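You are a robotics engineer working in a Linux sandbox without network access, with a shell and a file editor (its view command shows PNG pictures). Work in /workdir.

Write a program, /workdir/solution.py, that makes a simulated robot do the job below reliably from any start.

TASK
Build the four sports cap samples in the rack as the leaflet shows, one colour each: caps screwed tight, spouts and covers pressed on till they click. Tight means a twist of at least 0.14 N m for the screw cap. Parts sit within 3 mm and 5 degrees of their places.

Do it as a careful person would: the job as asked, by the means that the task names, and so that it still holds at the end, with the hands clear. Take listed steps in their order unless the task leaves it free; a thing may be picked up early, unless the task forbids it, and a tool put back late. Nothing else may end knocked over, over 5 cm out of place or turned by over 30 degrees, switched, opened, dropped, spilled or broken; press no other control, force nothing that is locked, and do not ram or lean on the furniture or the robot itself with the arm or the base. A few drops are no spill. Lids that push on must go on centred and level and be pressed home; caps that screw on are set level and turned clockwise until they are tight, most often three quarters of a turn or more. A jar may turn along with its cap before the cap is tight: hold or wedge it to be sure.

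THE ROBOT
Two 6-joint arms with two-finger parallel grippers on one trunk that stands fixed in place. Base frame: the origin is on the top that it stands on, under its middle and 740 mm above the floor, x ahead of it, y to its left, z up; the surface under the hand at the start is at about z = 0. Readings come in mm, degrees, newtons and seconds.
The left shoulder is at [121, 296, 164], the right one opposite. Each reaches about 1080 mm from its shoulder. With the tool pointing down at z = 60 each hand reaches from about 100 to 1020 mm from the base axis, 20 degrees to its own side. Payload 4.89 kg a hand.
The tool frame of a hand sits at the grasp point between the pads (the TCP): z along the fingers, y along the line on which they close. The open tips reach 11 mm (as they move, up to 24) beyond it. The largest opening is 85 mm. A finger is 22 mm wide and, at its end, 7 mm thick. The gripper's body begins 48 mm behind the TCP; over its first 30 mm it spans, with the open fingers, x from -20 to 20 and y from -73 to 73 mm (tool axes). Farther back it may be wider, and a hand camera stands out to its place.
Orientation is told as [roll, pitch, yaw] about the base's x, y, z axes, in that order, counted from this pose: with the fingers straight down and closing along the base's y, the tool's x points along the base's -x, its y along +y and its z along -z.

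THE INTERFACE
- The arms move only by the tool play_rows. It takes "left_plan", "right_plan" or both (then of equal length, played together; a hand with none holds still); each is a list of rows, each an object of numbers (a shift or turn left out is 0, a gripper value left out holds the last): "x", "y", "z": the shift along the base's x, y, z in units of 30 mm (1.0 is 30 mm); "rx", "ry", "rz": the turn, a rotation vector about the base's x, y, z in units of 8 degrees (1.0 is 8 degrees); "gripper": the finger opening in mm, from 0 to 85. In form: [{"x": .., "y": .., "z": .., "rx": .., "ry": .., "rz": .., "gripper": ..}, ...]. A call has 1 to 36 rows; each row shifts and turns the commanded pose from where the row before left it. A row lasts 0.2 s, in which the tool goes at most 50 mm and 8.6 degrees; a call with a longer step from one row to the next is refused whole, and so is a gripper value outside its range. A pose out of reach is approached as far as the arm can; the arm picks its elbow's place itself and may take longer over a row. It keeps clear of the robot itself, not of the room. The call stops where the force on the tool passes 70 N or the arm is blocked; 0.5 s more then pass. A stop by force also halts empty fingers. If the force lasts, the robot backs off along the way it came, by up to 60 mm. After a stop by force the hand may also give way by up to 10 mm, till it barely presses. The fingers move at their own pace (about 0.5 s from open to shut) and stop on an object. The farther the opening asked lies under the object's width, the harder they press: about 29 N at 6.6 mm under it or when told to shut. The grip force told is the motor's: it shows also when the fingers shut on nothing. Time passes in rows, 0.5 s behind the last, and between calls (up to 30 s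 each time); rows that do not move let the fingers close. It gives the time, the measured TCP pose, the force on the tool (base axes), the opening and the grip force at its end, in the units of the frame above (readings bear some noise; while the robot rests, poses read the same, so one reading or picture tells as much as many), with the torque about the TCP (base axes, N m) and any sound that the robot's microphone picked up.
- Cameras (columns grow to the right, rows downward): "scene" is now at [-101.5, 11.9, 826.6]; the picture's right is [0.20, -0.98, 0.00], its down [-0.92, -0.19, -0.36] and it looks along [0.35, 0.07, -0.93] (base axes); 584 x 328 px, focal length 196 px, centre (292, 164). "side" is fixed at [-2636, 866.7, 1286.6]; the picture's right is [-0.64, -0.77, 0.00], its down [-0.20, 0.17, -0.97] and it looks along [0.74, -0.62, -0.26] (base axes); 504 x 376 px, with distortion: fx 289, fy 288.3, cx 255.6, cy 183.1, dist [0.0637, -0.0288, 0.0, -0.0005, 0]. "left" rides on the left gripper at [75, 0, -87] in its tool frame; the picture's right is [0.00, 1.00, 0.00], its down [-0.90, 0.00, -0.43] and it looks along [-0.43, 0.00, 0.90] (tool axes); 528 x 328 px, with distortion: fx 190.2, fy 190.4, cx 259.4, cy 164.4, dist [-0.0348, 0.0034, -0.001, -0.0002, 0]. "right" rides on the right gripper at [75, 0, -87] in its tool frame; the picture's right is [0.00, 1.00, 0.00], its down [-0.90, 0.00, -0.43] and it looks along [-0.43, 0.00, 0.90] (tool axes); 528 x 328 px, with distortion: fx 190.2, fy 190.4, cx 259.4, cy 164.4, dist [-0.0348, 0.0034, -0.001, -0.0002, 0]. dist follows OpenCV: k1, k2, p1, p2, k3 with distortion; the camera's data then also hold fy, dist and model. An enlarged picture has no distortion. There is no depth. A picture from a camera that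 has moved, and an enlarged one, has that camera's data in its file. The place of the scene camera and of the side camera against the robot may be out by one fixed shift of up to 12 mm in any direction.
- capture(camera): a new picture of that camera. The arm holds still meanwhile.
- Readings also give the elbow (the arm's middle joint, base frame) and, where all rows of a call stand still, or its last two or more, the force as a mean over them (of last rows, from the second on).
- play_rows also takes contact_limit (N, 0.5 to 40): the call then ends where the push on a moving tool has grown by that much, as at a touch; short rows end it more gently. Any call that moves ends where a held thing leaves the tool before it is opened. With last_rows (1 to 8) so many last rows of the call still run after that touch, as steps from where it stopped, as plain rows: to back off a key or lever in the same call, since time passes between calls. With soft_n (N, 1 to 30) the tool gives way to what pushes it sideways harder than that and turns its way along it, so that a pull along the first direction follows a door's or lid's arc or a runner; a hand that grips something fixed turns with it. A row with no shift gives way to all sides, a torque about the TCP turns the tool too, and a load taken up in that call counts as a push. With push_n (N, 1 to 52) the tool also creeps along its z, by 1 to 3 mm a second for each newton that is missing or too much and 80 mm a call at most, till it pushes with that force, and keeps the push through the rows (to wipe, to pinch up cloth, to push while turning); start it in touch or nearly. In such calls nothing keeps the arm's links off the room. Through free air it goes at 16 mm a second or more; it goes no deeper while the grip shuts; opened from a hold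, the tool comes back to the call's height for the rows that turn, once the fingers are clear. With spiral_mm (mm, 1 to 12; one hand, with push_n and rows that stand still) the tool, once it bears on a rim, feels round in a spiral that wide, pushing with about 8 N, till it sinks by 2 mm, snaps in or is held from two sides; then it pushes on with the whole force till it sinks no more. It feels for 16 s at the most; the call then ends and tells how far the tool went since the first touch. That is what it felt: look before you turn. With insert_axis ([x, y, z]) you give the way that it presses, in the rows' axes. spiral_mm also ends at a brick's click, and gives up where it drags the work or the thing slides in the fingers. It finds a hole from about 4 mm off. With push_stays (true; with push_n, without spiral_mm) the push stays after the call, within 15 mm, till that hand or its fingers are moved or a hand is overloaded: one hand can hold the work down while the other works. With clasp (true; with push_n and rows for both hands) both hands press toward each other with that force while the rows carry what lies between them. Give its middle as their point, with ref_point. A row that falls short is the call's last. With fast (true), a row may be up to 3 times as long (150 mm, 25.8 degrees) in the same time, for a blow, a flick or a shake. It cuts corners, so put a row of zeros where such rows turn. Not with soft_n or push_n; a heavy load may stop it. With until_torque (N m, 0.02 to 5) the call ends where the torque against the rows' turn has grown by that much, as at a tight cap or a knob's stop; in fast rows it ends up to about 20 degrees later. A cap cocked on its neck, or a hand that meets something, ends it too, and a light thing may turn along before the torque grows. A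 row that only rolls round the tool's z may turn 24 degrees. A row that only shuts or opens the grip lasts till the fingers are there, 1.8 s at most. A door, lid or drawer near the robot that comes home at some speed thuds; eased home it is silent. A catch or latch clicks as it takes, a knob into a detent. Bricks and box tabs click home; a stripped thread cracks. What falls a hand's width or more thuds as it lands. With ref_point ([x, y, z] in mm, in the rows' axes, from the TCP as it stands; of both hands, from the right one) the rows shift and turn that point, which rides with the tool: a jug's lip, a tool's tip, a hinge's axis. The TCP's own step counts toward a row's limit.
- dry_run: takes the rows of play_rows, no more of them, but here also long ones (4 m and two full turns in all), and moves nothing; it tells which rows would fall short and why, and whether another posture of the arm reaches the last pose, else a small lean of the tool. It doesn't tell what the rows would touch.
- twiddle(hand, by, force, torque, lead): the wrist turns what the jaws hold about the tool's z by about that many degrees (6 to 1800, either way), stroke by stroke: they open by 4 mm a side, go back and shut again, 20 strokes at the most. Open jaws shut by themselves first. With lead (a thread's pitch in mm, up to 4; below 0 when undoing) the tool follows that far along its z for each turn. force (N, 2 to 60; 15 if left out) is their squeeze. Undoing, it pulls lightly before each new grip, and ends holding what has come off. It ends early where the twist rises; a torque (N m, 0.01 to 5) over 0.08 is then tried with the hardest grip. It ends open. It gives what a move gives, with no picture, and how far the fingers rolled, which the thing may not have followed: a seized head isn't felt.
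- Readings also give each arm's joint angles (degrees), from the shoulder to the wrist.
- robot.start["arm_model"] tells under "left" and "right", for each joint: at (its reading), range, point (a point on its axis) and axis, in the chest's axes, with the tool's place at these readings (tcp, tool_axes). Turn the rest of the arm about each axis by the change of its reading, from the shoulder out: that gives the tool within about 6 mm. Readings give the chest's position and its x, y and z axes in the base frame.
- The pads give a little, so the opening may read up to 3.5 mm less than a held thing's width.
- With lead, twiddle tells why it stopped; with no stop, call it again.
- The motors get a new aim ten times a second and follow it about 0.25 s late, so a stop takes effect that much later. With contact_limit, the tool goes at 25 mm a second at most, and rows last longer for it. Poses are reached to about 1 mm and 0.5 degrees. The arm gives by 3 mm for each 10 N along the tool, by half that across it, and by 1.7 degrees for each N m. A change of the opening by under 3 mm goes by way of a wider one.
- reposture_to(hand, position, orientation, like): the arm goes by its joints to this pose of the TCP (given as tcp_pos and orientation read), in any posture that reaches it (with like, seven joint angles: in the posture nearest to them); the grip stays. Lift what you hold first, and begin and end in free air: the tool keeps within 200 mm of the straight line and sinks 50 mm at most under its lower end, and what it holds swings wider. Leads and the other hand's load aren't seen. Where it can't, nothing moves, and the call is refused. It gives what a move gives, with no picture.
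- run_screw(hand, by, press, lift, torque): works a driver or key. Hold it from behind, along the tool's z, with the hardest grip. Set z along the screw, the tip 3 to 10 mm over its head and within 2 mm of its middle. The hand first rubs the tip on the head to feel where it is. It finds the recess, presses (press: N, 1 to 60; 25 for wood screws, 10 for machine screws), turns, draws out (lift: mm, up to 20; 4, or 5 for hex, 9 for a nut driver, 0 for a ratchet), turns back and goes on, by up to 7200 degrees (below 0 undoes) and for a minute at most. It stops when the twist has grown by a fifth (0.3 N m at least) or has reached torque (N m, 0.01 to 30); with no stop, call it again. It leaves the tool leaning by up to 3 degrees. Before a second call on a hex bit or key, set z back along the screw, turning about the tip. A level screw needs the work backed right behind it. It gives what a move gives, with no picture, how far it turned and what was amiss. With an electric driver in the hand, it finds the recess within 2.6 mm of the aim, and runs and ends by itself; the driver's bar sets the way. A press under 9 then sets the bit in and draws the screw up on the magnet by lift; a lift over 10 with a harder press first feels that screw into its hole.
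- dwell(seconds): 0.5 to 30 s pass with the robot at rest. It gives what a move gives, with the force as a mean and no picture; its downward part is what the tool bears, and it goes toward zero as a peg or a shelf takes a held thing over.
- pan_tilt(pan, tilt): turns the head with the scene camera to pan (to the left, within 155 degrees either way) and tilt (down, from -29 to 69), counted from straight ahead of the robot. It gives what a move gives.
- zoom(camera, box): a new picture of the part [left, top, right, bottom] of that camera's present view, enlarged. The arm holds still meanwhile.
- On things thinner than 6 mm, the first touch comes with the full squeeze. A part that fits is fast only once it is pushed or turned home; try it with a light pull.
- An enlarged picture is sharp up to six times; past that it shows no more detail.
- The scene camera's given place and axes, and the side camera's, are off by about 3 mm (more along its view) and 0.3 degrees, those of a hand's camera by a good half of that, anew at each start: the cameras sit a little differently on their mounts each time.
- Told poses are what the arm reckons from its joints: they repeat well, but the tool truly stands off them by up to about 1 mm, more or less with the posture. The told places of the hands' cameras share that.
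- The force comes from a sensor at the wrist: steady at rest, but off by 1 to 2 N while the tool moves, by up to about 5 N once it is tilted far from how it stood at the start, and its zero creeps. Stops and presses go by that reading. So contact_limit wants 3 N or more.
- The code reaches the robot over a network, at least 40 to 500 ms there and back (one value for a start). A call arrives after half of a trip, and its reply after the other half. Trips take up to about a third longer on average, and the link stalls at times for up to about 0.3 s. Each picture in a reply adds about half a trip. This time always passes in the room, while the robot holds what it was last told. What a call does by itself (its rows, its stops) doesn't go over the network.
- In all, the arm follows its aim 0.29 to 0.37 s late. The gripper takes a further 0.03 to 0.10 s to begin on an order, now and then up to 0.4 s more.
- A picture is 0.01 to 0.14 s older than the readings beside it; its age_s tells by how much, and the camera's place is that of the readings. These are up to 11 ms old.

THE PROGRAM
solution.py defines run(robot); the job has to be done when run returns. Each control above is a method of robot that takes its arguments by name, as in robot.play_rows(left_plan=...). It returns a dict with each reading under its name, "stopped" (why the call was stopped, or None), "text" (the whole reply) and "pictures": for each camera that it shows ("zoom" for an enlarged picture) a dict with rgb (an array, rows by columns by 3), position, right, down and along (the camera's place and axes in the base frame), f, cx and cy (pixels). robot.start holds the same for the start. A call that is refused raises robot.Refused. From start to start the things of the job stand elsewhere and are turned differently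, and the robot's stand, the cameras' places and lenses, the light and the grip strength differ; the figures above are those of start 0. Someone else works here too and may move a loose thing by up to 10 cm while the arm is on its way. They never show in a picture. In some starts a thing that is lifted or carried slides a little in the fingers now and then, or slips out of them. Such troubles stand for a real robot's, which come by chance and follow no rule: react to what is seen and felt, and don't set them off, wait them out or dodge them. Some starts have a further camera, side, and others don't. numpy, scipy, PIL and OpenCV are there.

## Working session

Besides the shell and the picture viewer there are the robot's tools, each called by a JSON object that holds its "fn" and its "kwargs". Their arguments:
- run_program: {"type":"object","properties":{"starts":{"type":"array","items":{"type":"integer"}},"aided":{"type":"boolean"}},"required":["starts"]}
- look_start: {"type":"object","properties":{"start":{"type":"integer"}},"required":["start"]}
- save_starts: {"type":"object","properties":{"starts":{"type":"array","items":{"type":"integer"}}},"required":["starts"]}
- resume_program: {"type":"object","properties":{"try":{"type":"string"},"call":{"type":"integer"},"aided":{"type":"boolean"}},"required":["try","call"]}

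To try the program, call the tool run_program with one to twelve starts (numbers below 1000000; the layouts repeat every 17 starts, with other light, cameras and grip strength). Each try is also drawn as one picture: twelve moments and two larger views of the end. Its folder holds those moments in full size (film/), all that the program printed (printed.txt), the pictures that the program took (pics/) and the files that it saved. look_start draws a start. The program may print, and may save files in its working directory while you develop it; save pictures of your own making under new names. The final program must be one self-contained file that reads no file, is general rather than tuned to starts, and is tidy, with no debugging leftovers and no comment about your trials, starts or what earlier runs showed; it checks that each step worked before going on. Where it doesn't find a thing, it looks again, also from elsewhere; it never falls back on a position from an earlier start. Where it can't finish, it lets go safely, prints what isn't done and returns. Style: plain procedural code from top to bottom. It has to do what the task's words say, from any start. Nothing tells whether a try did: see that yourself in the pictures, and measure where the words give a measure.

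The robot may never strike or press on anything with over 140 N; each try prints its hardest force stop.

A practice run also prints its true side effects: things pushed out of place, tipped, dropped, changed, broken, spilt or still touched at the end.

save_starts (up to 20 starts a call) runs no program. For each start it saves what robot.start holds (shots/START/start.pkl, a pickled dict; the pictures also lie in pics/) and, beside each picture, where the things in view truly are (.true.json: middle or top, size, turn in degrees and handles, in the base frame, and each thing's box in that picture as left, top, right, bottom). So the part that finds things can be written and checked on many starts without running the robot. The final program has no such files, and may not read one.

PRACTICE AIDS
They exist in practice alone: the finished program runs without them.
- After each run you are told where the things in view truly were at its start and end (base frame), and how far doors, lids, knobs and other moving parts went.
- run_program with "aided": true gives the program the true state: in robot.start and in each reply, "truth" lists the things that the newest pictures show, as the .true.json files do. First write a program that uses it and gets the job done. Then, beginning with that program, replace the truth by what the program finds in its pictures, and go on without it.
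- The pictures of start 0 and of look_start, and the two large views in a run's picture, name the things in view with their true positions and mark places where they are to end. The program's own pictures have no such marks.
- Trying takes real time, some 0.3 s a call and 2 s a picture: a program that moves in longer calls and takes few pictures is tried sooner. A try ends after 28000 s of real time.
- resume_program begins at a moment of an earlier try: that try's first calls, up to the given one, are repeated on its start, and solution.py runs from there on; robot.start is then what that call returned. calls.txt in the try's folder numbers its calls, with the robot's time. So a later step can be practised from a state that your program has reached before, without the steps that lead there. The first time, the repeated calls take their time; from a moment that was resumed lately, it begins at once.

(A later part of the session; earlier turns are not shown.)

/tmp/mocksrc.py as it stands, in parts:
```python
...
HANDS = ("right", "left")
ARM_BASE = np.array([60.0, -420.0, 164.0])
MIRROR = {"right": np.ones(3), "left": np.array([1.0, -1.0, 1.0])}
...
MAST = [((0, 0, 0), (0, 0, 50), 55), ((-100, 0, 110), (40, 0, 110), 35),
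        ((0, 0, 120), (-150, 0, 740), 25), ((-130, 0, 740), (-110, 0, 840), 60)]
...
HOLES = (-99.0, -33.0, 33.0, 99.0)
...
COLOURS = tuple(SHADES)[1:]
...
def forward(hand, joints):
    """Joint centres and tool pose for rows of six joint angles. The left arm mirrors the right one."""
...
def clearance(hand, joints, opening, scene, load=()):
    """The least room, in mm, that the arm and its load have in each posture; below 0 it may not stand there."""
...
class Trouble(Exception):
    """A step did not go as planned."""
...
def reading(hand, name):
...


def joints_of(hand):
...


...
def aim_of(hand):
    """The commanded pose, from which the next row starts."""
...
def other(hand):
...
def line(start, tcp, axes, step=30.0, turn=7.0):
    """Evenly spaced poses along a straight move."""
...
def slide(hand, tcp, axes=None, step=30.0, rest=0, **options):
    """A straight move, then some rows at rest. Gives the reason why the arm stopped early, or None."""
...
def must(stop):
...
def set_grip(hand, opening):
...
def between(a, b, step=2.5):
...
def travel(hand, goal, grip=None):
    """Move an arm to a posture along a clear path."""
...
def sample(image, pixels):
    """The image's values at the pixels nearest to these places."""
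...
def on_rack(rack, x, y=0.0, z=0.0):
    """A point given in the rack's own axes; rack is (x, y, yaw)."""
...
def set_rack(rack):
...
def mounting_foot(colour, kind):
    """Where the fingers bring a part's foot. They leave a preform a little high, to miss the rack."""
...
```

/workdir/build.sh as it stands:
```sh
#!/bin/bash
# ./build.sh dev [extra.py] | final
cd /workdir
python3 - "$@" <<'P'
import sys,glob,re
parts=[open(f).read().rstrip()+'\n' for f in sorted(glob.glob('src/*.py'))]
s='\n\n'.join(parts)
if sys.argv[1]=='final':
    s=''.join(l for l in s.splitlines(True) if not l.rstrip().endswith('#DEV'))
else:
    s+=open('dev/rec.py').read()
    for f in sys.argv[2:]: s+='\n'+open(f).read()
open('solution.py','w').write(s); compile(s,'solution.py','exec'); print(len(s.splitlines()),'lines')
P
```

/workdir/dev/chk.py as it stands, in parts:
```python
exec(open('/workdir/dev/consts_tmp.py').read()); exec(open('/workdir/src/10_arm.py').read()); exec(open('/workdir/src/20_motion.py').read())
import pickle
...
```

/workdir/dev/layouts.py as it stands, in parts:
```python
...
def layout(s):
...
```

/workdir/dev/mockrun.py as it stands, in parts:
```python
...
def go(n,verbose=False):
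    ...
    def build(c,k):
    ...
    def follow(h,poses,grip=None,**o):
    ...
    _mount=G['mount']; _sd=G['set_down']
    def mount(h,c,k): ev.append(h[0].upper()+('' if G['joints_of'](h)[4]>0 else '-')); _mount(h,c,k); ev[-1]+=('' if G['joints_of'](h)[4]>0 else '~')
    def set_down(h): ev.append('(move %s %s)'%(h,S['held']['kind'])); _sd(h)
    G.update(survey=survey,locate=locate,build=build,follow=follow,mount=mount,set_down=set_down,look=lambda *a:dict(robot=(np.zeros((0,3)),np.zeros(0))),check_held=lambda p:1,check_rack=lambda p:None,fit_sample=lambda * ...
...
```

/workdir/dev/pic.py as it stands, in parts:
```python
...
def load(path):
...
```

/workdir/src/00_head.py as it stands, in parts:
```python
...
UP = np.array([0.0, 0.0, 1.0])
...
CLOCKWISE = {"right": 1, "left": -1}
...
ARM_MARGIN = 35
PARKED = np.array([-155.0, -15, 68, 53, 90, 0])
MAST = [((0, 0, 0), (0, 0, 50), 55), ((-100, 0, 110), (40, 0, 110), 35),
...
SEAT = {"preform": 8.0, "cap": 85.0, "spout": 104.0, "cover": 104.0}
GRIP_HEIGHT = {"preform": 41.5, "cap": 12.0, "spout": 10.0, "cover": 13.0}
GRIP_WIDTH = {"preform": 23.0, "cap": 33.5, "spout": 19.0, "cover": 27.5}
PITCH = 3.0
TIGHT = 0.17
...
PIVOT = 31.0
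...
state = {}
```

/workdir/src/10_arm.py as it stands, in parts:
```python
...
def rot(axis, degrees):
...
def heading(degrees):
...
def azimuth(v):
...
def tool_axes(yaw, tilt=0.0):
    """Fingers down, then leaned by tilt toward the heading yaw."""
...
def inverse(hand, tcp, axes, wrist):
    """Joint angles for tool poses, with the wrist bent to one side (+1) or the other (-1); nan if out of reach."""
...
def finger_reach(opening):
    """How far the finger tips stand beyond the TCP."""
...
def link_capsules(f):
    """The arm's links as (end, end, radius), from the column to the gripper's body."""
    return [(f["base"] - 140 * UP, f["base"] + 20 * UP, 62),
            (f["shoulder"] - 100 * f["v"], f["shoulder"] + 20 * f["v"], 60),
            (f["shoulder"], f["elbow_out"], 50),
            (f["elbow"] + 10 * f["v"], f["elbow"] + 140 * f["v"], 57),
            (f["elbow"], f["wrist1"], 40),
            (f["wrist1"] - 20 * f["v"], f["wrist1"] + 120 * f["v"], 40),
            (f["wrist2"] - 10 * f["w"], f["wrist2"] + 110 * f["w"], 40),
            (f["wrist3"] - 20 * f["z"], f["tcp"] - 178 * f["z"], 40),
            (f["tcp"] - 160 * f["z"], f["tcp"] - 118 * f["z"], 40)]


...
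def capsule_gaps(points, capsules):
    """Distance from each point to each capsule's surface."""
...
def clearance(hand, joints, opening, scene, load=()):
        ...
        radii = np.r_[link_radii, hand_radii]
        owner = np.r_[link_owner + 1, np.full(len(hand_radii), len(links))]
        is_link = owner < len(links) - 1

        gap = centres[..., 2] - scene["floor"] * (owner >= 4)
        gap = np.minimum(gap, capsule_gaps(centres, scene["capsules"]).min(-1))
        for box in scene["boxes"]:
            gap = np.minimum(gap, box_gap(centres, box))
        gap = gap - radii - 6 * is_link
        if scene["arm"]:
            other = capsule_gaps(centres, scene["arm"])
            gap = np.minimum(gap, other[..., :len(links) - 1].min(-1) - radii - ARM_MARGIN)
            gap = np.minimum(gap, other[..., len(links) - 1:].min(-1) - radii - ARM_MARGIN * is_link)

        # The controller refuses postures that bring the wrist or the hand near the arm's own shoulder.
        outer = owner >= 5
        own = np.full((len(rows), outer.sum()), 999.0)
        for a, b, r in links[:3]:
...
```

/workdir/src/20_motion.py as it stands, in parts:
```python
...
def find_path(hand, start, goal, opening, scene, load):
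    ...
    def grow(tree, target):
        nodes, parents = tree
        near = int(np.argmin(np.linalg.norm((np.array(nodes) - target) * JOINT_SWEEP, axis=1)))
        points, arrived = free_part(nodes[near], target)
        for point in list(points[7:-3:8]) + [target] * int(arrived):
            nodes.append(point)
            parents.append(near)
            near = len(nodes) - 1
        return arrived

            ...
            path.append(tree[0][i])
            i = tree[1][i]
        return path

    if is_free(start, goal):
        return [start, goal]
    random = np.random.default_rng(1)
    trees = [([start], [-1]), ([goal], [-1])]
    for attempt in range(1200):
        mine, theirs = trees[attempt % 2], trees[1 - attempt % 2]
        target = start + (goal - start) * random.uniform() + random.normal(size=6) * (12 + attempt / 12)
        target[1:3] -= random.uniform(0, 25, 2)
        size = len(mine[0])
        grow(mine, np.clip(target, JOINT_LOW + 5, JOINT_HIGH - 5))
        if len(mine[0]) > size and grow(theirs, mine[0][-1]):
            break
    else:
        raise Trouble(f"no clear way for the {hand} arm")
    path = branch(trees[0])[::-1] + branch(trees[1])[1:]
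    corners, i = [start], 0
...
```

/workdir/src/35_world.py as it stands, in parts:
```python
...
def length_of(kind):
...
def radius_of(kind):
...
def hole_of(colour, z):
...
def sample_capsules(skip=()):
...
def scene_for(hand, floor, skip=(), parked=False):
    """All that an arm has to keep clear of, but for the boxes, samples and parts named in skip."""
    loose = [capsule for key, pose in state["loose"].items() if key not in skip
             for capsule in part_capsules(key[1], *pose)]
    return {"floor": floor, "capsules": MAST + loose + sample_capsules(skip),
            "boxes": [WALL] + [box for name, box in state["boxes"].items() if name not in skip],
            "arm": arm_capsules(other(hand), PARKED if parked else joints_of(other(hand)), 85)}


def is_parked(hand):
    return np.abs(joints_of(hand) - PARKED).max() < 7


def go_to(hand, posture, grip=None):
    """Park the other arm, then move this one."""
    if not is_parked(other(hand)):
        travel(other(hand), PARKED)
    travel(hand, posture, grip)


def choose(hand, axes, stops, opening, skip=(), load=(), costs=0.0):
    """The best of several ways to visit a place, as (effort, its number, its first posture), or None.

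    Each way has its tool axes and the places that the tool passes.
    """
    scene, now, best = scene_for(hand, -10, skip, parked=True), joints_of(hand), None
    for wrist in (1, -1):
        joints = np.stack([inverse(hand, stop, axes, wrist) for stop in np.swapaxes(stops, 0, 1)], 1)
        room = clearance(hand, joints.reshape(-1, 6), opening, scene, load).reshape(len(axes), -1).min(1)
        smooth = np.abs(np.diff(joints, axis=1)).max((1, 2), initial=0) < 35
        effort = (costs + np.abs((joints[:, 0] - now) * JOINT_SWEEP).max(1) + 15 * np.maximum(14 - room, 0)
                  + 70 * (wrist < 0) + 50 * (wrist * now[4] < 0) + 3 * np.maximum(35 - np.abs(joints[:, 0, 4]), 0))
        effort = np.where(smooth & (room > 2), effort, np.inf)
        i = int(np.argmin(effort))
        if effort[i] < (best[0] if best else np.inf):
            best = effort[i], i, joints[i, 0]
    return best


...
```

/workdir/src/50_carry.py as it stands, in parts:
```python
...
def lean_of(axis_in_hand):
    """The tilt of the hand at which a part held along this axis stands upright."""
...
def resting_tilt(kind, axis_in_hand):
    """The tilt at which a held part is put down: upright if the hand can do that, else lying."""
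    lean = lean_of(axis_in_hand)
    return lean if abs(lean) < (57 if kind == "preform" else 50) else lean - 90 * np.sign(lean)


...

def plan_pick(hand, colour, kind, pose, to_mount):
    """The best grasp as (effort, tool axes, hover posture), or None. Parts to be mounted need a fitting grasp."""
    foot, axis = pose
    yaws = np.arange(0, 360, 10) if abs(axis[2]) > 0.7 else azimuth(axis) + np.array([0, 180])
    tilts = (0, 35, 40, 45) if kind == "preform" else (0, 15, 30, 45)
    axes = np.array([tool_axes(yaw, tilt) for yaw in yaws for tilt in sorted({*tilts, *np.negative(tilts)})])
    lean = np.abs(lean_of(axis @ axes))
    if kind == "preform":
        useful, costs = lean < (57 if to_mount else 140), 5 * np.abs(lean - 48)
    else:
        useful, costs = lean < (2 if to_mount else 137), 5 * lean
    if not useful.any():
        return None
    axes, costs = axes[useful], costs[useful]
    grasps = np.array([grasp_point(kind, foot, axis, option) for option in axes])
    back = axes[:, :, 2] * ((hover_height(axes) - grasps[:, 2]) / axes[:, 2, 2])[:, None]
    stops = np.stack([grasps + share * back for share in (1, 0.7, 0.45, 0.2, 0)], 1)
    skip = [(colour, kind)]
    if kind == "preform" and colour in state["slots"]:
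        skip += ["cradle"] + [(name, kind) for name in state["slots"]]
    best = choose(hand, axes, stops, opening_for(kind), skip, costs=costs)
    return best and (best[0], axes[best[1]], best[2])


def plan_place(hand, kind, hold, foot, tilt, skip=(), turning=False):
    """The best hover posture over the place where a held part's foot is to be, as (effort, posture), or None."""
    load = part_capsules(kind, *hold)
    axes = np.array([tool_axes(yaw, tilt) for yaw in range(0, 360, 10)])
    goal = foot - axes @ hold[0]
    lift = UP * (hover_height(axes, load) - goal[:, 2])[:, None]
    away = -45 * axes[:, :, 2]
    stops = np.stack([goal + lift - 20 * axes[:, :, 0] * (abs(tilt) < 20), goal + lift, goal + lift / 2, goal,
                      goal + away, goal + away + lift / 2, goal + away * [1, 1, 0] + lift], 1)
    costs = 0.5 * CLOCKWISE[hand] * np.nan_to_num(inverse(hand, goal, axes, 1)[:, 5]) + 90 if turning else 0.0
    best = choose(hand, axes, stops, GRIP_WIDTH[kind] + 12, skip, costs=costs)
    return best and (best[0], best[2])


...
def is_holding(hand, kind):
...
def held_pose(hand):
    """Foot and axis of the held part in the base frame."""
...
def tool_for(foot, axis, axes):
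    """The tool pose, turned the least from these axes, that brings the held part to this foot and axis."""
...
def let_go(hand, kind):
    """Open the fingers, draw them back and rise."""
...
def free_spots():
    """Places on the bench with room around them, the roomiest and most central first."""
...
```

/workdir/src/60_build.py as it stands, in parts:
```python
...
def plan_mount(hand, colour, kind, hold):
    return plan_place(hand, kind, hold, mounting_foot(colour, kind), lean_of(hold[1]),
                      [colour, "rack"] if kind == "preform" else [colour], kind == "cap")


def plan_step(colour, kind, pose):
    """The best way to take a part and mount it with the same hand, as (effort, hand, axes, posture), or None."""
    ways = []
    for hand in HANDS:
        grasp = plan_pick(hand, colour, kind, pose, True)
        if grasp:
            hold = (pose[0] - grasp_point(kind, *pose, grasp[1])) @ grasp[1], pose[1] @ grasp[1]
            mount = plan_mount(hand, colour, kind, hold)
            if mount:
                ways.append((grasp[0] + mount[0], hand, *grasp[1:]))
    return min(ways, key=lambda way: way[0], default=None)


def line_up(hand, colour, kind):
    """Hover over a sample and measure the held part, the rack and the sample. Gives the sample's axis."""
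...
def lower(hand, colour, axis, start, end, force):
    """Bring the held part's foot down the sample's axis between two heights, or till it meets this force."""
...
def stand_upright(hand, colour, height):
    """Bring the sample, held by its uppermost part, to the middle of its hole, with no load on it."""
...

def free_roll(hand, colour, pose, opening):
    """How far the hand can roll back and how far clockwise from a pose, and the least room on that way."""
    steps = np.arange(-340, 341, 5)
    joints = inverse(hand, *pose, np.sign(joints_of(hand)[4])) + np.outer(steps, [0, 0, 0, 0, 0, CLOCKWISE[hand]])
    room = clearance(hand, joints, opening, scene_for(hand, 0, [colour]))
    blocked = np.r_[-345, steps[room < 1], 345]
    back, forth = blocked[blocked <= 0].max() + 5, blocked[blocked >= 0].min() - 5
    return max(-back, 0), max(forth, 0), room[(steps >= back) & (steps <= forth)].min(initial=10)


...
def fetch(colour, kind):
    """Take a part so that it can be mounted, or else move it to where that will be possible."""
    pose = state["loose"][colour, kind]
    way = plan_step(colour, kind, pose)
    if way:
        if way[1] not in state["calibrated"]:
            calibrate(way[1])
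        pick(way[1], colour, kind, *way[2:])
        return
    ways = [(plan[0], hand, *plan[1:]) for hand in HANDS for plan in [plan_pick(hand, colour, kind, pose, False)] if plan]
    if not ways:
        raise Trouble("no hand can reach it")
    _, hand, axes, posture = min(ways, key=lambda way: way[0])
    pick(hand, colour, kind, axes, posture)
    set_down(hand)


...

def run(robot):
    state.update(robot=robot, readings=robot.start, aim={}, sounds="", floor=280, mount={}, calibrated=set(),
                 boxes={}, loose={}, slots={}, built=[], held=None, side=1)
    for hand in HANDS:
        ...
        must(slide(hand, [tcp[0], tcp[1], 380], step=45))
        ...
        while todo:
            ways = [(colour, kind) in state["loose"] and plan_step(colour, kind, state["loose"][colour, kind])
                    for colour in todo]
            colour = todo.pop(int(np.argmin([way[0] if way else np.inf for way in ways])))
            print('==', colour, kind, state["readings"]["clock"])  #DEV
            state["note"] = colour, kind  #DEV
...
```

```bash
cd /workdir && export OMP_NUM_THREADS=1 OPENBLAS_NUM_THREADS=1 && sed 's/^    t=time.time(); G\[.run.\]/    _fp=G["find_path"]\n    def fp(h,a,b,o,sc,ld):\n        t=time.time()\n        try: r=_fp(h,a,b,o,sc,ld); print("ok",h,a.round(),b.round(),len(r),round(time.time()-t,1)); return r\n        except Exception: print("FAIL",h,a.round(),b.round(),G["clearance"](h,np.array([a,b]),o,sc,ld),G["forward"](h,np.array([a,b]))["tcp"].round()); raise SystemExit\n    G["find_path"]=fp\n&/' dev/mockrun.py > /tmp/mr.py && python3 /tmp/mr.py 0
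```

```text
ok right [21. 12. 72. 84. 90. 21.] [-155.  -15.   68.   53.   90.    0.] 2 0.0
ok left [-26. -12.  96.  84.  90. -26.] [-33. -31. 104.  73.  90.  57.] 2 0.0
ok left [-33. -31. 104.  73.  90.  57.] [ -5.   6. 110.  78. 103. -15.] 2 0.0
ok left [ -5.   6. 109.  77. 103. -15.] [  -1.  -18.  131.   70.   61. -152.] 3 0.0
ok left [  -4.  -13.  131.   74.   64. -155.] [  7.   7. 109.  76.  95.  -6.] 3 0.0
ok left [  7.   6. 109.  75.  95.  -6.] [ 82. -20. 139. 105. 139. 108.] 3 0.0
ok left [ 88. -14. 138. 103. 137. 117.] [  1.   6. 110.  76.  99. -11.] 3 0.0
ok left [  1.   6. 109.  76.  99. -11.] [ 99.  -9. 124.  73. 120. 151.] 4 0.2
FAIL left [102.  -2. 122.  77. 118. 153.] [-10.   7. 109.  79. 106. -20.] [11.14232474 11.36136962] [[-12. 180. 167.]
 [408. 414. 169.]]
```

```bash
cd /workdir && export OMP_NUM_THREADS=1 OPENBLAS_NUM_THREADS=1 && python3 - <<'E'
p='/workdir/src/20_motion.py'; s=open(p).read()
s=s.replace('''        for point in list(points[7:-3:8]) + [target] * int(arrived):''','''        for point in list(points[:-1][::-6][::-1]) + [target] * int(arrived):''')
s=s.replace('''    for attempt in range(1200):
        mine, theirs = trees[attempt % 2], trees[1 - attempt % 2]
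        target = start + (goal - start) * random.uniform() + random.normal(size=6) * (12 + attempt / 12)
''','''    for attempt in range(2500):
        mine, theirs = trees[attempt % 2], trees[1 - attempt % 2]
        around = start + (goal - start) * random.uniform() if attempt % 4 < 2 else random.choice(mine[0])
        target = around + random.normal(size=6) * min(12 + attempt / 12, 45)
''')
open(p,'w').write(s)
E
python3 /tmp/mr.py 0 | cut -c1-150 | awk '{print $1,$2,$(NF-1),$NF}' | tr '\n' ';'; (python3 dev/mockrun.py 0 1 2 3 4 5 6 7 > /tmp/a.txt 2>&1 & python3 dev/mockrun.py 8 9 10 11 12 13 14 15 16 > /tmp/b.txt 2>&1; wait; cat /tmp/a.txt /tmp/b.txt)
```

```text
ok right 2 0.0;ok left 2 0.0;ok left 2 0.0;ok left 3 0.0;ok left 3 0.0;ok left 3 0.0;ok left 3 0.0;ok left 3 0.1;FAIL left 180. 167.];[408. 414. 414. 169.]];blue preform: Trouble('no clear way for the left arm')
blue preform: Trouble('no clear way for the left arm')
blue preform: Trouble('no clear way for the left arm')
blue preform: Trouble('no clear way for the left arm')
blue preform: Trouble('no clear way for the left arm')
blue preform: Trouble('no clear way for the left arm')
not done: blue preform
start 0 clock 129 calls 59 cpu 80 L L L
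start 1 clock 529 calls 210 cpu 7 L L L L L 342 336 L 336 336 L 336 336 L 336 330 ? ? ? ? L L L ?
start 2 clock 690 calls 297 cpu 11 L L L L L 336 336 L 336 336 L 336 324 L 342 336 L L L (move left spout) L L L L L
MOCK jump left [   9.  -10.  136.  125.   86. -179.] [  8. -10. 136. 125.  84. 179.]
blue cap: Trouble('hand out of reach')
MOCK jump left [   9.  -10.  136.  125.   86. -179.] [  8. -10. 136. 125.  84. 179.]
blue cap: Trouble('hand out of reach')
start 3 clock 740 calls 312 cpu 10 L L L L L 336 336 L 336 336 L 324 330 L 324 L 324 L 324 L L L L L L L R
start 4 clock 676 calls 280 cpu 8 L L L L~ R 336 336 R 336 330 R 294 336 336 L 336 330 L L (move left spout) L ? L L L ?
MOCK jump left [   1.  -29.  147.  118.   89. -179.] [ -1. -30. 147. 117.  87. 179.]
yellow cap: Trouble('hand out of reach')
MOCK jump left [  11.  -23.  145.  122.   85. -178.] [ 10. -24. 146. 122.  84. 180.]
red cap: Trouble('hand out of reach')
start 5 clock 696 calls 302 cpu 9 L L L L~ L 336 336 L 336 336 L 336 L 336 L 336 6 6 L 336 L L L L L L L ?
start 6 clock 753 calls 307 cpu 10 L L L R R 342 336 R 336 336 R 342 336 (move right cap) L 306 324 330 L L L L L L L R
start 7 clock 730 calls 300 cpu 10 L L L L L 342 330 L 336 342 L 342 336 L 336 330 L L L (move left spout) R R R R L
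start 8 clock 598 calls 246 cpu 6 L L L L L 336 336 L 336 336 L 336 330 R 324 336 R ? ? ? R R R R
start 9 clock 600 calls 267 cpu 8 L L L L L 336 336 L 336 336 (move left cap) L 336 336 ? L L L ? L L L (move left cover) L
start 10 clock 567 calls 239 cpu 7 L L L L L 336 330 L 336 336 L 330 330 L 342 336 L ? ? ? L L L L
grey cap: Trouble('no clear way for the left arm')
grey cap: Trouble('no clear way for the left arm')
grey cap: Trouble('no clear way for the left arm')
grey cap: Trouble('no clear way for the left arm')
grey cap: Trouble('no clear way for the left arm')
not done: grey cap
start 11 clock 421 calls 171 cpu 81 L L L L L 336 156 156 156 L 336 336 L 336 330 (move left cap)
red cap: Trouble('it did not get tight')
MOCK jump left [  60.  -29.  146.  115.   87. -178.] [ 58. -28. 146. 114.  86. 180.]
yellow cap: Trouble('hand out of reach')
MOCK jump left [  60.  -29.  146.  115.   87. -178.] [ 58. -28. 146. 114.  86. 180.]
yellow cap: Trouble('hand out of reach')
start 12 clock 745 calls 336 cpu 9 L L L L L 342 6 6 6 6 6 6 L 342 L 336 336 L 342 330 L 294 L 294 L 294 L L L L L L L ?
start 13 clock 425 calls 187 cpu 5 L L L L L 336 336 L 336 336 ? ? L L L ? L L ? ?
start 14 clock 712 calls 309 cpu 11 L L L L L 336 336 L 336 336 L 336 336 L 336 336 L L L (move left spout) L L L L (move left cover) L
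not done: red preform
start 15 clock 240 calls 118 cpu 2 L L L (move left preform) (move left preform) (move left preform) (move left preform) (move left preform) (move left preform)
start 16 clock 647 calls 282 cpu 9 L L L L L 336 336 L 336 336 L 336 330 L 342 330 L L L L L L L L
```

```bash
cd /workdir && export OMP_NUM_THREADS=1 OPENBLAS_NUM_THREADS=1 && sed 's/^    t=time.time(); G\[.run.\]/    _fp=G["find_path"]\n    def fp(h,a,b,o,sc,ld):\n        try: r=_fp(h,a,b,o,sc,ld); last[:]=r; return r\n        except Exception: import pickle; pickle.dump((h,a,b,o,sc,ld,last),open(f"\/tmp\/fail{n}.pkl","wb")); raise SystemExit\n    G["find_path"]=fp; last=[]\n&/' dev/mockrun.py > /tmp/mr.py && (python3 /tmp/mr.py 0 & python3 /tmp/mr.py 11; wait); python3 - <<'E'
exec(open('dev/vis.py').read())
np.set_printoptions(linewidth=200,suppress=True)
for n in (0,11):
    h,a,b,o,sc,ld,last=pickle.load(open(f'/tmp/fail{n}.pkl','rb'))
    print(h,a.round(),b.round(),o,len(ld)); print(np.array(last).round()); print(forward(h,np.array([a,b]))['tcp'].round())
    pts=between(a,b)[::2]
    far=[((0,0,-999),(0,0,-998),1)]
    for name,s in (('all',sc),('floor',dict(floor=135,capsules=far,boxes=[],arm=[])),('own',dict(floor=-999,capsules=far,boxes=[],arm=[])),('mast',dict(floor=-999,capsules=MAST,boxes=[],arm=[])),('box',dict(floor=-999,capsules=far,boxes=sc['boxes'],arm=[])),('arm',dict(floor=-999,capsules=far,boxes=[],arm=sc['arm']))):
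        print(name,clearance(h,np.r_[[a],pts],o,s,ld).round().astype(int))
E
```

```text
left [102.  -2. 122.  77. 118. 153.] [-10.   7. 109.  79. 106. -20.] 42.0 0
[[  1.   6. 109.  76.  99. -11.]
 [101. -27. 103.  75. 117. 152.]
 [ 99.  -9. 124.  73. 120. 151.]]
[[-12. 180. 167.]
 [408. 414. 169.]]
all [ 11  10 -10 -48 -55 -17  -1  -3  -4  -4  -5  -5  -4  -4  -4  -3  -2  -1   0   2   4   7   9  11]
floor [11 10  7  5  2  0 -1 -3 -4 -4 -5 -5 -4 -4 -4 -3 -2 -1  0  2  4  7  9 11]
own [98 98 98 98 98 98 98 98 98 98 98 98 98 98 98 98 98 98 98 98 98 98 98 98]
mast [ 44  28 -10 -48 -55 -17  18  38  59  80  98  98  98  98  98  98  98  98  98  98  98  98  98  98]
box [98 98 98 98 97 95 93 91 89 89 88 86 79 72 67 63 60 60 59 59 60 60 61 63]
arm [98 98 98 98 98 98 98 98 98 98 98 98 98 98 98 98 98 98 98 98 98 98 98 98]
left [ 28.  -5. 125. 128. 103.  57.] [-155.  -15.   68.   53.   90.    0.] 45.5 0
[[ 70.  12. 103. 115.  75. -90.]
 [ 31.  -4. 115. 127. 101.  39.]
 [ 25.  -5. 122. 126. 102.  54.]]
[[ 406.  142.  170.]
 [-158.  670.  568.]]
all [12 17 27 37 47 57 47 36 26 17  9  3 -1 -2 -1  3 10 16 21 28 36 46 57 68 75 72 69 67 68 70 75 80 87 95 98 98 98 98]
floor [12 17 27 37 47 57 68 78 89 98 98 98 98 98 98 98 98 98 98 98 98 98 98 98 98 98 98 98 98 98 98 98 98 98 98 98 98 98]
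own [98 98 98 98 98 98 98 98 98 98 98 98 98 98 98 98 98 98 98 98 98 98 98 98 98 98 98 98 98 98 98 98 98 98 98 98 98 98]
mast [98 98 98 98 98 98 98 98 98 98 98 98 98 98 98 98 98 98 98 98 98 98 98 98 98 98 98 98 98 98 98 98 98 98 98 98 98 98]
box [98 98 98 92 87 82 75 69 64 60 57 56 56 56 56 57 58 61 64 69 74 81 85 80 75 72 69 67 68 70 75 80 87 95 98 98 98 98]
arm [98 98 98 98 98 98 98 98 98 98 98 98 98 98 98 98 98 98 98 98 98 98 98 98 98 98 98 98 98 98 98 98 98 98 98 98 98 98]
```

```bash
cd /workdir && python3 - <<'E'
exec(open('dev/vis.py').read())
for n in range(17):
    T=layout(n); K=[t for t in T if t['name']=='sample rack'][0]; r=np.array([*K['centre'][:2],K['yaw']])
    H=np.array([on_rack(r,x)[:2] for x in HOLES])
    P=[t for t in T if t['name']=='preform']; L=[t for t in T if t['name']=='leaflet']
    print(n,r,'toL',np.linalg.norm(H-[60,420],axis=1).round(),'toR',np.linalg.norm(H-[60,-420],axis=1).min().round(),'mast',np.linalg.norm(H-[40,0],axis=1).min().round(),'cradle',np.mean([t['centre'] for t in P],0)[:2].round(),P[0]['yaw'],'leaf',L and (L[0]['centre'][:2],L[0]['yaw']))
E
```

```text
0 [118. 186. -13.] toL [215. 228. 258. 299.] toR 604.0 mast 199.0 cradle [276. 372.] -105.0 leaf ([596.0, 73.0], -94.0)
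1 [195. 134. -17.] toL [260. 295. 339. 390.] toR 569.0 mast 174.0 cradle [267. 370.] -105.0 leaf ([627.0, 67.0], -92.0)
2 [255. 128. 100.] toL [444. 382. 321. 264.] toR 498.0 mast 234.0 cradle [264. 428.] -101.0 leaf []
3 [ 359.  180. -111.] toL [366. 375. 395. 424.] toR 572.0 mast 297.0 cradle [247. 486.] -69.0 leaf ([613.0, 133.0], -90.0)
4 [300.   0. -90.] toL [401. 455. 513. 572.] toR 401.0 mast 262.0 cradle [332. 326.] -86.0 leaf ([580.0, 8.0], -80.0)
5 [287. 176.  84.] toL [405. 356. 313. 278.] toR 543.0 mast 249.0 cradle [274. 455.] -79.0 leaf []
6 [413. 169.  88.] toL [495. 452. 416. 388.] toR 602.0 mast 376.0 cradle [190. 181.] -59.0 leaf ([579.0, -105.0], -84.0)
7 [243. 203.   7.] toL [244. 267. 303. 348.] toR 617.0 mast 218.0 cradle [412. 412.] -73.0 leaf ([645.0, 221.0], -87.0)
8 [371. 213. -37.] toL [275. 341. 407. 472.] toR 694.0 mast 371.0 cradle [292. 385.] -58.0 leaf ([643.0, 103.0], -97.0)
9 [310.  13. -90.] toL [397. 450. 506. 564.] toR 417.0 mast 271.0 cradle [275. 388.] -85.0 leaf ([599.0, 122.0], -82.0)
10 [285.  13.  86.] toL [551. 493. 438. 386.] toR 399.0 mast 244.0 cradle [211. 283.] -101.0 leaf ([635.0, 89.0], -88.0)
11 [263. 267.   3.] toL [189. 230. 280. 336.] toR 690.0 mast 290.0 cradle [368. 416.] -56.0 leaf ([655.0, 87.0], -87.0)
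12 [140. 130. 170.] toL [355. 316. 288. 273.] toR 556.0 mast 147.0 cradle [259. 314.] -62.0 leaf ([634.0, 49.0], -89.0)
13 [ 238.  121. -180.] toL [408. 366. 332. 309.] toR 547.0 mast 156.0 cradle [251. 406.] -74.0 leaf ([617.0, 186.0], -92.0)
14 [227.  65. -91.] toL [307. 363. 422. 483.] toR 420.0 mast 188.0 cradle [368. 410.] -63.0 leaf []
15 [352.  39. -83.] toL [398. 452. 509. 568.] toR 472.0 mast 316.0 cradle [409. 352.] -74.0 leaf ([633.0, 130.0], -83.0)
16 [ 352.   42. -180.] toL [544. 499. 458. 424.] toR 501.0 mast 217.0 cradle [322. 366.] -104.0 leaf ([660.0, -15.0], -88.0)
```

```bash
cd /workdir && export OMP_NUM_THREADS=1 OPENBLAS_NUM_THREADS=1 && python3 - <<'E'
def sub(p,pairs):
    s=open(p).read()
    for a,b in pairs:
        assert a in s,(p,a); s=s.replace(a,b)
    open(p,'w').write(s)
def cut(p,a,b,new):
    s=open(p).read(); i=s.index(a); j=s.index(b,i) if b else len(s); open(p,'w').write(s[:i]+new+s[j:])
open('/workdir/dev/ed.py','w').write('''def sub(p,pairs):
    p='/workdir/src/'+p; s=open(p).read()
    for a,b in pairs:
        assert a in s,(p,a); s=s.replace(a,b)
    open(p,'w').write(s)
def cut(p,a,b,new):
    p='/workdir/src/'+p; s=open(p).read(); i=s.index(a); j=s.index(b,i) if b else len(s); open(p,'w').write(s[:i]+new+s[j:])
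''')
exec(open('/workdir/dev/ed.py').read())
sub('00_head.py',[('PARKED = np.array([-155.0, -15, 68, 53, 90, 0])','PARKED = np.array([[-155.0, -15, 68, 53, 90, 0], [155.0, -15, 68, 53, 90, 0]])')])
sub('10_arm.py',[('(f["shoulder"], f["elbow_out"], 50),','(0.9 * f["shoulder"] + 0.1 * f["elbow_out"], f["elbow_out"], 50),'),
 ('        gap = gap - radii - 6 * is_link\n','        # The shoulder\'s place is known best, so it may pass closer than the other links.\n        gap = np.where(owner == 1, 4 * (gap - radii), gap - radii - 6 * is_link)\n')])
sub('35_world.py',[('PARKED if parked else joints_of(other(hand)), 85)}','parking(other(hand)) if parked else joints_of(other(hand)), 85)}'),
 ('''def is_parked(hand):
    return np.abs(joints_of(hand) - PARKED).max() < 7
''','''def can_swing_to(hand, angles):
    """Whether the shoulder can swing to these angles without passing through a sample."""
    pans = np.arange(-170.0, 171, 2)
    f = forward(hand, np.outer(pans, [1, 0, 0, 0, 0, 0]))
    blocked = pans[capsule_gaps(f["shoulder"] + 20 * f["v"], MAST + sample_capsules()).min(1) < 63.2]
    now = joints_of(hand)[0]
    return (angles > blocked[blocked < now].max(initial=-180)) & (angles < blocked[blocked > now].min(initial=180))


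def parking(hand):
    return PARKED[int(joints_of(hand)[0] > 140 or not can_swing_to(hand, PARKED[0, 0]))]


def is_parked(hand):
    return np.abs(joints_of(hand) - parking(hand)).max() < 7
'''),('travel(other(hand), PARKED)','travel(other(hand), parking(other(hand)))'),
 ('effort = np.where(smooth & (room > 2), effort, np.inf)','effort = np.where(smooth & (room > 2) & can_swing_to(hand, joints[:, 0, 0]), effort, np.inf)')])
sub('50_carry.py',[('(57 if kind == "preform" else 50)','(72 if kind == "preform" else 50)'),('tilts = (0, 35, 40, 45) if','tilts = (0, 20, 30, 40, 45) if'),('lean < (57 if to_mount','lean < (72 if to_mount'),
 ('def plan_place(hand, kind, hold, foot, tilt, skip=(), turning=False):','def plan_place(hand, kind, hold, foot, tilt, yaws, skip=(), turning=False):'),
 ('for yaw in range(0, 360, 10)])\n    goal','for yaw in yaws])\n    goal')])
cut('50_carry.py','def set_down',None,'''def plan_set_down(hand):
    """A free spot from which the held part can be taken further, as (hover posture, foot, axis)."""
    held = state["held"]
    colour, kind, lean = held["colour"], held["kind"], lean_of(held["axis"])
    upright = kind != "preform" and abs(lean) < 50
    tilt = lean if upright else lean - 90 * np.sign(lean)
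    for spot in free_spots()[:40]:
        for yaws in [range(0, 360, 10)] if upright else [[yaw] for yaw in range(0, 360, 45)]:
            axis = UP if upright else tool_axes(yaws[0], tilt) @ held["axis"]
            foot = spot if upright else spot + radius_of(kind) * UP - GRIP_HEIGHT[kind] * axis
            plan = plan_place(hand, kind, (held["foot"], held["axis"]), foot, tilt, yaws)
            if plan and (plan_step(colour, kind, (foot, axis)) if upright or kind == "preform"
                         else plan_pick(hand, colour, kind, (foot, axis), 50)):
                return plan[1], foot, axis
    raise Trouble("there is no free spot to put it down")


def set_down(hand):
    """Put the held part on the bench, upright if the grasp allows."""
    held = state["held"]
    posture, foot, axis = plan_set_down(hand)
    go_to(hand, posture)
    goal = foot - aim_of(hand)[1] @ held["foot"]
    must(slide(hand, [goal[0], goal[1], aim_of(hand)[0][2]]))
    must(slide(hand, goal + 15 * UP))
    slide(hand, goal - 4 * UP, step=1.5, contact_limit=4)
    state["loose"][held["colour"], held["kind"]] = foot, axis
    state["aim"][hand] = None
    let_go(hand, held["kind"])
''')
cut('50_carry.py','def plan_pick','    grasps =','''def plan_pick(hand, colour, kind, pose, most):
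    """The best grasp with at most this angle to the part's axis, as (effort, tool axes, hover posture), or None."""
    foot, axis = pose
    yaws = np.arange(0, 360, 10) if abs(axis[2]) > 0.7 else azimuth(axis) + np.array([0, 180])
    tilts = (0, 20, 30, 40, 45) if kind == "preform" else (0, 15, 30, 45)
    axes = np.array([tool_axes(yaw, tilt) for yaw in yaws for tilt in sorted({*tilts, *np.negative(tilts)})])
    lean = np.abs(lean_of(axis @ axes))
    axes, costs = axes[lean < most], 5 * np.abs(lean[lean < most] - 48 * (kind == "preform"))
    if not len(axes):
        return None
''')
sub('60_build.py',[('lean_of(hold[1]),\n','lean_of(hold[1]), range(0, 360, 10),\n'),('plan_pick(hand, colour, kind, pose, True)','plan_pick(hand, colour, kind, pose, 72 if kind == "preform" else 2)'),('pose, False)] if plan]','pose, 140)] if plan]')])
cut('60_build.py','def free_roll','def mount(','''def plan_stroke(hand, colour, lean, fresh):
    """The axis to which the sample is tipped, and the angles from and to which the hand can turn the cap there."""
    pivot, now, turns, ways = hole_of(colour, PIVOT), joints_of(hand), np.arange(-345, 346, 5), []

    def room_at(axis, opening):
        joints = inverse(hand, *tool_for(pivot + (SEAT["cap"] - PIVOT) * axis, axis, aim_of(hand)[1]), np.sign(now[4]))
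        joints = now + (joints - now + 180) % 360 - 180 + np.outer(turns, [0, 0, 0, 0, 0, CLOCKWISE[hand]])
        return clearance(hand, joints, opening, scene_for(hand, 0, [colour]))

    runs = ndimage.label((room_at(UP, GRIP_WIDTH["cap"] + 9) > 1) | (turns == 0))[0]
    for side in (-1, 1):
        axis = rot(side * heading(state["rack"][2] + 90), lean) @ UP
        room = room_at(axis, GRIP_WIDTH["cap"])
        for span in ndimage.find_objects(ndimage.label((runs == runs[turns == 0]) & (room > 1))[0]):
            first, last = turns[span][[0, -1]]
            first = 0 if fresh and first <= 0 <= last - 120 else first
            worth = last - first + 6 * min(room[span].min(), 10) + 12 * (side != state["side"]) + 150 * (fresh and not first)
            ways.append((worth, side, axis, first, last))
    if not ways:
        raise Trouble("there is no room to turn it")
    _, state["side"], axis, first, last = max(ways, key=lambda way: way[0])
    return axis, first, last


def regrip(hand, colour, height, angle):
    """Let go of the cap, roll the wrist clockwise by this angle and take the cap again."""
    set_grip(hand, GRIP_WIDTH["cap"] + 9)
    state["held"].update(foot=np.array([0, 0, finger_reach(GRIP_WIDTH["cap"]) + 3]), axis=-UP)
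    tcp, axes = tool_for(hole_of(colour, height), UP, aim_of(hand)[1])
    poses = [(tcp, rot(UP, -turn) @ axes) for turn in np.linspace(0, angle, int(abs(angle) / 20) + 2)]
    must(follow(hand, line(aim_of(hand), tcp, axes) + poses + poses[-1:]))
    set_grip(hand, 0)
    if not is_holding(hand, "cap"):
        raise Trouble("the fingers did not get the cap again")


def turn_cap(hand, colour, height, axis, angle):
    """Turn the cap with the sample tipped hard against its hole, so that the preform cannot spin along.

    Gives whether the twist rose to the limit, and the height of the cap's foot.
    """
    pivot = hole_of(colour, PIVOT)
    axes = tool_for(pivot, axis, aim_of(hand)[1])[1]

    def pose(turn):
        pressed = max(height - PITCH * turn / 360, SEAT["cap"] - 0.5) - 2.2
        return tool_for(pivot + (pressed - PIVOT) * axis, axis, rot(axis, -turn) @ axes)

    must(slide(hand, *pose(0), step=2.5, rest=1))
    print('  wedge', reading(hand, 'ft_force'), reading(hand, 'ft_torque'), angle, 'j6', joints_of(hand)[5], end=' ')  #DEV
    stop = follow(hand, [pose(turn) for turn in np.arange(0, angle + 1, 6)], until_torque=TIGHT)
    height = PIVOT + np.linalg.norm(held_pose(hand)[0] - pivot)
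    print('->', reading(hand, 'ft_force'), reading(hand, 'ft_torque'), 'j6', joints_of(hand)[5], 'h', round(height, 1), stop)  #DEV
    stand_upright(hand, colour, height)
    return bool(stop) and "torque" in stop, height


def screw_on(hand, colour):
    axis = line_up(hand, colour, "cap")
    height = lower(hand, colour, axis, SEAT["preform"] + length_of("preform") + 3, SEAT["cap"], 5)
    if height > SEAT["cap"] + 8:
        raise Trouble("it did not go over the neck")
    turned = 0
    while turned < 1900:
        axis, first, last = plan_stroke(hand, colour, 6 + max(turned - 700, 0) / 500, turned == 0)
        if first:
            regrip(hand, colour, height, first)
        risen, height = turn_cap(hand, colour, height, axis, last - first)
        if risen and height < SEAT["cap"] + 2:
            return
        turned += max(last - first, 100)
    raise Trouble("it did not get tight")


''')
E
(python3 dev/mockrun.py 0 1 2 3 4 5 6 7 > /tmp/a.txt 2>&1 & python3 dev/mockrun.py 8 9 10 11 12 13 14 15 16 > /tmp/b.txt 2>&1; wait; cat /tmp/a.txt /tmp/b.txt)
```

```text
blue preform: Trouble('there is no free spot to put it down')
blue preform: Trouble('there is no room to mount it')
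blue preform: Trouble('there is no room to mount it')
blue preform: Trouble('there is no room to mount it')
blue preform: Trouble('there is no room to mount it')
blue preform: Trouble('there is no room to mount it')
not done: blue preform
start 0 clock 144 calls 65 cpu 28 L L L (move left preform) L L L L L
start 1 clock 528 calls 210 cpu 7 L L L L L 336 336 L 336 336 L 336 336 L 336 336 ? ? ? ? L L L ?
start 2 clock 690 calls 298 cpu 11 L L L L L 336 336 L 336 342 L 336 336 L 336 336 L L L (move left spout) L L L L L
start 3 clock 705 calls 294 cpu 9 L L L L L 336 336 L 330 336 L 324 336 L 312 336 336 L L L L L L L R
start 4 clock 680 calls 282 cpu 9 L L L L~ R 336 336 R 336 336 R 288 336 336 L 336 336 L L (move left spout) L ? L L L ?
start 5 clock 642 calls 272 cpu 9 L L L L~ L 336 336 L 336 336 L 318 336 L 324 336 L L L L L L L ?
start 6 clock 781 calls 321 cpu 12 L L L (move right preform) R R 342 342 R 336 342 R 342 336 (move right cap) L 306 336 336 L L L L L L L R
start 7 clock 732 calls 301 cpu 10 L L L L L 342 336 L 336 336 L 336 336 L 336 336 L L L (move left spout) R R R R L
start 8 clock 599 calls 246 cpu 7 L L L L L 336 336 L 336 336 L 336 336 R 324 342 R ? ? ? R R R R
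start 9 clock 602 calls 269 cpu 9 L L L L L 336 336 L 336 336 (move left cap) L 336 336 ? L L L ? L L L (move left cover) L
start 10 clock 567 calls 239 cpu 8 L L L L L 336 336 L 336 336 L 330 336 L 336 336 L ? ? ? L L L L
start 11 clock 694 calls 290 cpu 8 L L L L L 336 342 L 336 342 L 336 336 (move left cap) R 276 276 276 R (move right spout) R ? ? R R R R
start 12 clock 648 calls 274 cpu 10 L L L L L 330 336 L 336 336 L 336 336 L 288 336 336 L L L L L L L ?
start 13 clock 425 calls 187 cpu 5 L L L L L 336 336 L 336 342 ? ? L L L ? L L ? ?
start 14 clock 715 calls 311 cpu 10 L L L L L 336 336 L 336 342 L 336 336 L 336 342 L L L (move left spout) L L L L (move left cover) L
start 15 clock 512 calls 208 cpu 6 L L L L L 336 342 L 336 336 L 336 342 L 336 336 L L ? ? L ? ? ?
start 16 clock 647 calls 282 cpu 10 L L L L L 336 336 L 336 342 L 336 336 L 342 336 L L L L L L L L
```

```bash
cd /workdir && export OMP_NUM_THREADS=1 OPENBLAS_NUM_THREADS=1 && cat > /tmp/d.py <<'E'
exec(open('/workdir/dev/vis.py').read())
np.set_printoptions(linewidth=220,suppress=True)
state.update(readings=pickle.load(open('/workdir/shots/0/start.pkl','rb')),boxes={},loose={},slots={},held=None,holes=dict(zip(COLOURS,HOLES)))
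set_rack(np.array([118,186,-13.]))
for built in ([(c,'preform') for c in ('grey','red','yellow')],[]):
  state['built']=built; print(built)
  for hand in HANDS:
    for tilt in (45,-45,60,-60):
        a_t=UP@tool_axes(0,tilt); hold=(np.array([0,0,12.])-41.5*a_t,a_t)
        axes=np.array([tool_axes(y,tilt) for y in range(0,360,10)]); goal=mounting_foot('blue','preform')-axes@hold[0]
        sc=scene_for(hand,-10,['blue','rack'],True)
        r=np.max([np.min([clearance(hand,inverse(hand,goal+d*UP,axes,w),35,sc) for d in (0,130)],0) for w in (1,-1)],0)
        print(hand,tilt,r.clip(-9).round().astype(int))
E
python3 /tmp/d.py
```

```text
[('grey', 'preform'), ('red', 'preform'), ('yellow', 'preform')]
right 45 [-9 -9 -9 -9 -9 -9 -9 -9 -7 -4 -9 -9 -9 -8 -9 -9 -9 -9 -9 -9 -9 -9 -9 -9 -7 -9 -9 -9 -9 -9 -9 -8 -9 -9 -7 -8]
right -45 [-9 -9 -9 -9 -9 -9 -7 -9 -9 -9 -9 -9 -9 -8 -9 -9 -7 -8 -9 -9 -9 -9 -9 -9 -9 -9  4 -4 -9 -9 -9 -8 -9 -9 -7 -8]
right 60 [-9 -9 -9 -9 -9 -9 -9 -9 -9 -9 -9 -9 -9 -9 -9 -9 -9 -9 -9 -9 -9 -9 -9 -9 -9 -9 -9 -9 -9 -9 -9 -9 -9 -9 -9 -9]
right -60 [-9 -9 -9 -9 -9 -9 -4 -9 -9 -9 -9 -9 -9 -9 -9 -9 -9 -9 -9 -9 -9 -9 -9 -9 -9 -9 -9 -9 -9 -9 -9 -9 -9 -9 -9 -9]
left 45 [-9 -9 -9 -9 -9 -9 -9 -9  4 -4 -9 -9 -9 -9 -9 -9 -9 -9 -9 -9 -9 -9 -9 -9 -9 -9 -9 -9 -9 -9 -9 -9 -9 -9 -7 -8]
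left -45 [-9 -9 -9 -9 -9 -9 -9 -9 -9 -9 -9 -9 -9 -9 -9 -9 -7 -8 -9 -9 -9 -9 -9 -9 -9 -9  4 -4 -9 -9 -9 -8 -9 -9 -7 -8]
left 60 [-9 -9 -9 -9 -9 -9 -9 -9 -9 -9 -9 -9 -9 -9 -9 -9 -9 -9 -9 -9 -9 -9 -9 -9 -9 -9 -9 -9 -9 -9 -9 -9 -9 -9 -9 -9]
left -60 [-9 -9 -9 -9 -9 -9 -9 -9 -9 -9 -9 -9 -9 -9 -9 -9 -9 -9 -9 -9 -9 -9 -9 -9 -9 -9 -9 -9 -9 -9 -9 -9 -9 -9 -9 -9]
[]
right 45 [17 -9 30 24 -2 -9 -9 -9 -7 24 41 58 58 58 58 58 58 58 58 58 52 42 36 30  6 -9 -9 -9 -9 -9 -9 -6 23 35 36 26]
right -45 [58 58 52 42 36 30  6 -9 -9 -9 -9 -9 -9 -6 23 35 36 26 17 -9 30 24 -2 -9 -9 -9  8 33 45 58 58 58 58 58 58 58]
right 60 [-9 -9  5 15 -9 -9 -9 -9 -9 -9 12 38 38 38 38 38 38 38 38 38 38 38 30 25 -9 -9 -9 -9 -9 -9 -9 -9  1 24 12 -1]
right -60 [58 58 53 40 30 25  0 -9 -9 -9 -9 -9 -9 -9  1 24 12 -1 -9 -9  5 15 -9 -9 -9 -9 -9 -9 12 38 57 58 58 58 58 58]
left 45 [32 58 54 24 -2 -9 -9 -9 12 24 41 58 -9 -9 -9 -9 58 47 -3 -9 -9 -9 -9 -9 -9 -9 -9 -9 -9 -9 -9 -9 -9 -4 58 48]
left -45 [-3 -9 -9 -9 -9 -9 -9 -9 -9 -9 -9 -9 -9 -9 -9 -4 58 48 32 58 54 24 -2 -9 -9 -9 12 33 45 58 58 58 58 58 58 47]
left 60 [38 38 38 24 -9 -9 -9 -9 -9 -9 -9 -9 -9 -9 -9 -9 -9 -9 -9 -9 -9 -9 -9 -9 -9 -9 -9 -9 -9 -9 -9 -9 -9 17 38 26]
left -60 [-9 -9 -9 -9 -9 -9 -9 -9 -9 -9 -9 -9 -9 -9 -9 17 58 26 58 58 53 24 -9 -9 -9 -9 -9 -9 12 38 57 58 58 58 58 37]
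```

```bash
cd /workdir && export OMP_NUM_THREADS=1 OPENBLAS_NUM_THREADS=1 && python3 - <<'E'
exec(open('/workdir/dev/ed.py').read())
sub('60_build.py',[('lean_of(hold[1]), range(0, 360, 10),\n                      ','lean_of(hold[1]),\n                      state["rack"][2] + np.arange(0, 360, 10), '),
('''            ways = [(colour, kind) in state["loose"] and plan_step(colour, kind, state["loose"][colour, kind])
                    for colour in todo]
            colour = todo.pop(int(np.argmin([way[0] if way else np.inf for way in ways])))
''','''            colour = min(todo, key=lambda name: lateness(name, kind))
            todo.remove(colour)
'''),
('def run(robot):','''def lateness(colour, kind):
    """Within a step the easy parts go first, but the inner preforms before the outer ones, which would be in
    their way, and a sample that would hem in a shoulder goes last."""
    way = (colour, kind) in state["loose"] and plan_step(colour, kind, state["loose"][colour, kind])
    outer = kind == "preform" and abs(state["holes"][colour]) == max(HOLES)
    hemming = any(np.hypot(*(hole_of(colour, 0) - ARM_BASE * MIRROR[hand])[:2]) < 225 for hand in HANDS)
    return (way[0] if way else 1000) + 2000 * outer + 2000 * hemming


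def run(robot):''')])
E
(python3 dev/mockrun.py 0 1 2 3 4 5 6 7 > /tmp/a.txt 2>&1 & python3 dev/mockrun.py 8 9 10 11 12 13 14 15 16 > /tmp/b.txt 2>&1; wait; cat /tmp/a.txt /tmp/b.txt); ./build.sh dev
```

```text
start 0 clock 744 calls 325 cpu 11 L L L L L 336 336 L 336 336 L 156 156 156 156 156 L 48 126 126 126 126 126 L L L L L L R R
start 1 clock 520 calls 209 cpu 7 L L L L L 336 336 L 342 336 L 336 336 L 336 342 ? ? ? ? L L L ?
start 2 clock 688 calls 298 cpu 12 L L L L L 336 336 L 336 336 L 336 342 L 336 336 L L L (move left spout) L L L L L
start 3 clock 698 calls 293 cpu 12 L L L L L 330 336 L 336 336 L 330 336 L 306 336 336 L L L L L L L R
start 4 clock 628 calls 267 cpu 11 L L L L L 336 336 L 336 336 L 342 336 L 336 336 L L (move left spout) L ? L L L ?
start 5 clock 663 calls 276 cpu 11 L L L L L 336 336 L 330 336 L 330 336 L 312 336 336 L L L L L L L ?
start 6 clock 743 calls 303 cpu 12 L R R R R 342 336 R 336 336 R 336 336 (move right cap) L 318 336 L L L L L L L R
start 7 clock 730 calls 301 cpu 13 L L L L L 336 336 L 336 336 L 336 336 L 342 336 L L L (move left spout) R R R R L
start 8 clock 600 calls 246 cpu 8 L L L L L 336 342 L 342 342 L 336 336 R 324 336 R ? ? ? R R R R
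start 9 clock 601 calls 268 cpu 9 L L L L L 336 336 L 336 336 (move left cap) L 336 336 ? L L L ? L L L (move left cover) L
start 10 clock 568 calls 239 cpu 9 L L L L L 342 336 L 336 342 L 336 336 L 336 336 L ? ? ? L L L L
start 11 clock 696 calls 290 cpu 10 L L L L L 342 336 L 336 336 L 336 342 (move left cap) R 270 276 276 R ? ? (move right spout) R R R R R
start 12 clock 657 calls 276 cpu 11 L L L L L 336 336 L 330 336 L 336 336 L 288 336 336 L L L L L L L ?
start 13 clock 426 calls 187 cpu 7 L L L L L 336 342 L 336 336 ? ? L L L ? L L ? ?
start 14 clock 722 calls 313 cpu 13 L L L L L 336 336 L 336 336 L 336 336 L 336 336 L L L (move left spout) L L L L (move left cover) L
start 15 clock 516 calls 208 cpu 7 L L L L L 336 336 L 336 336 L 342 336 L 336 336 L L ? ? L ? ? ?
start 16 clock 648 calls 282 cpu 12 L L L L L 336 342 L 336 342 L 336 336 L 336 342 L L L L L L L L
1567 lines
```

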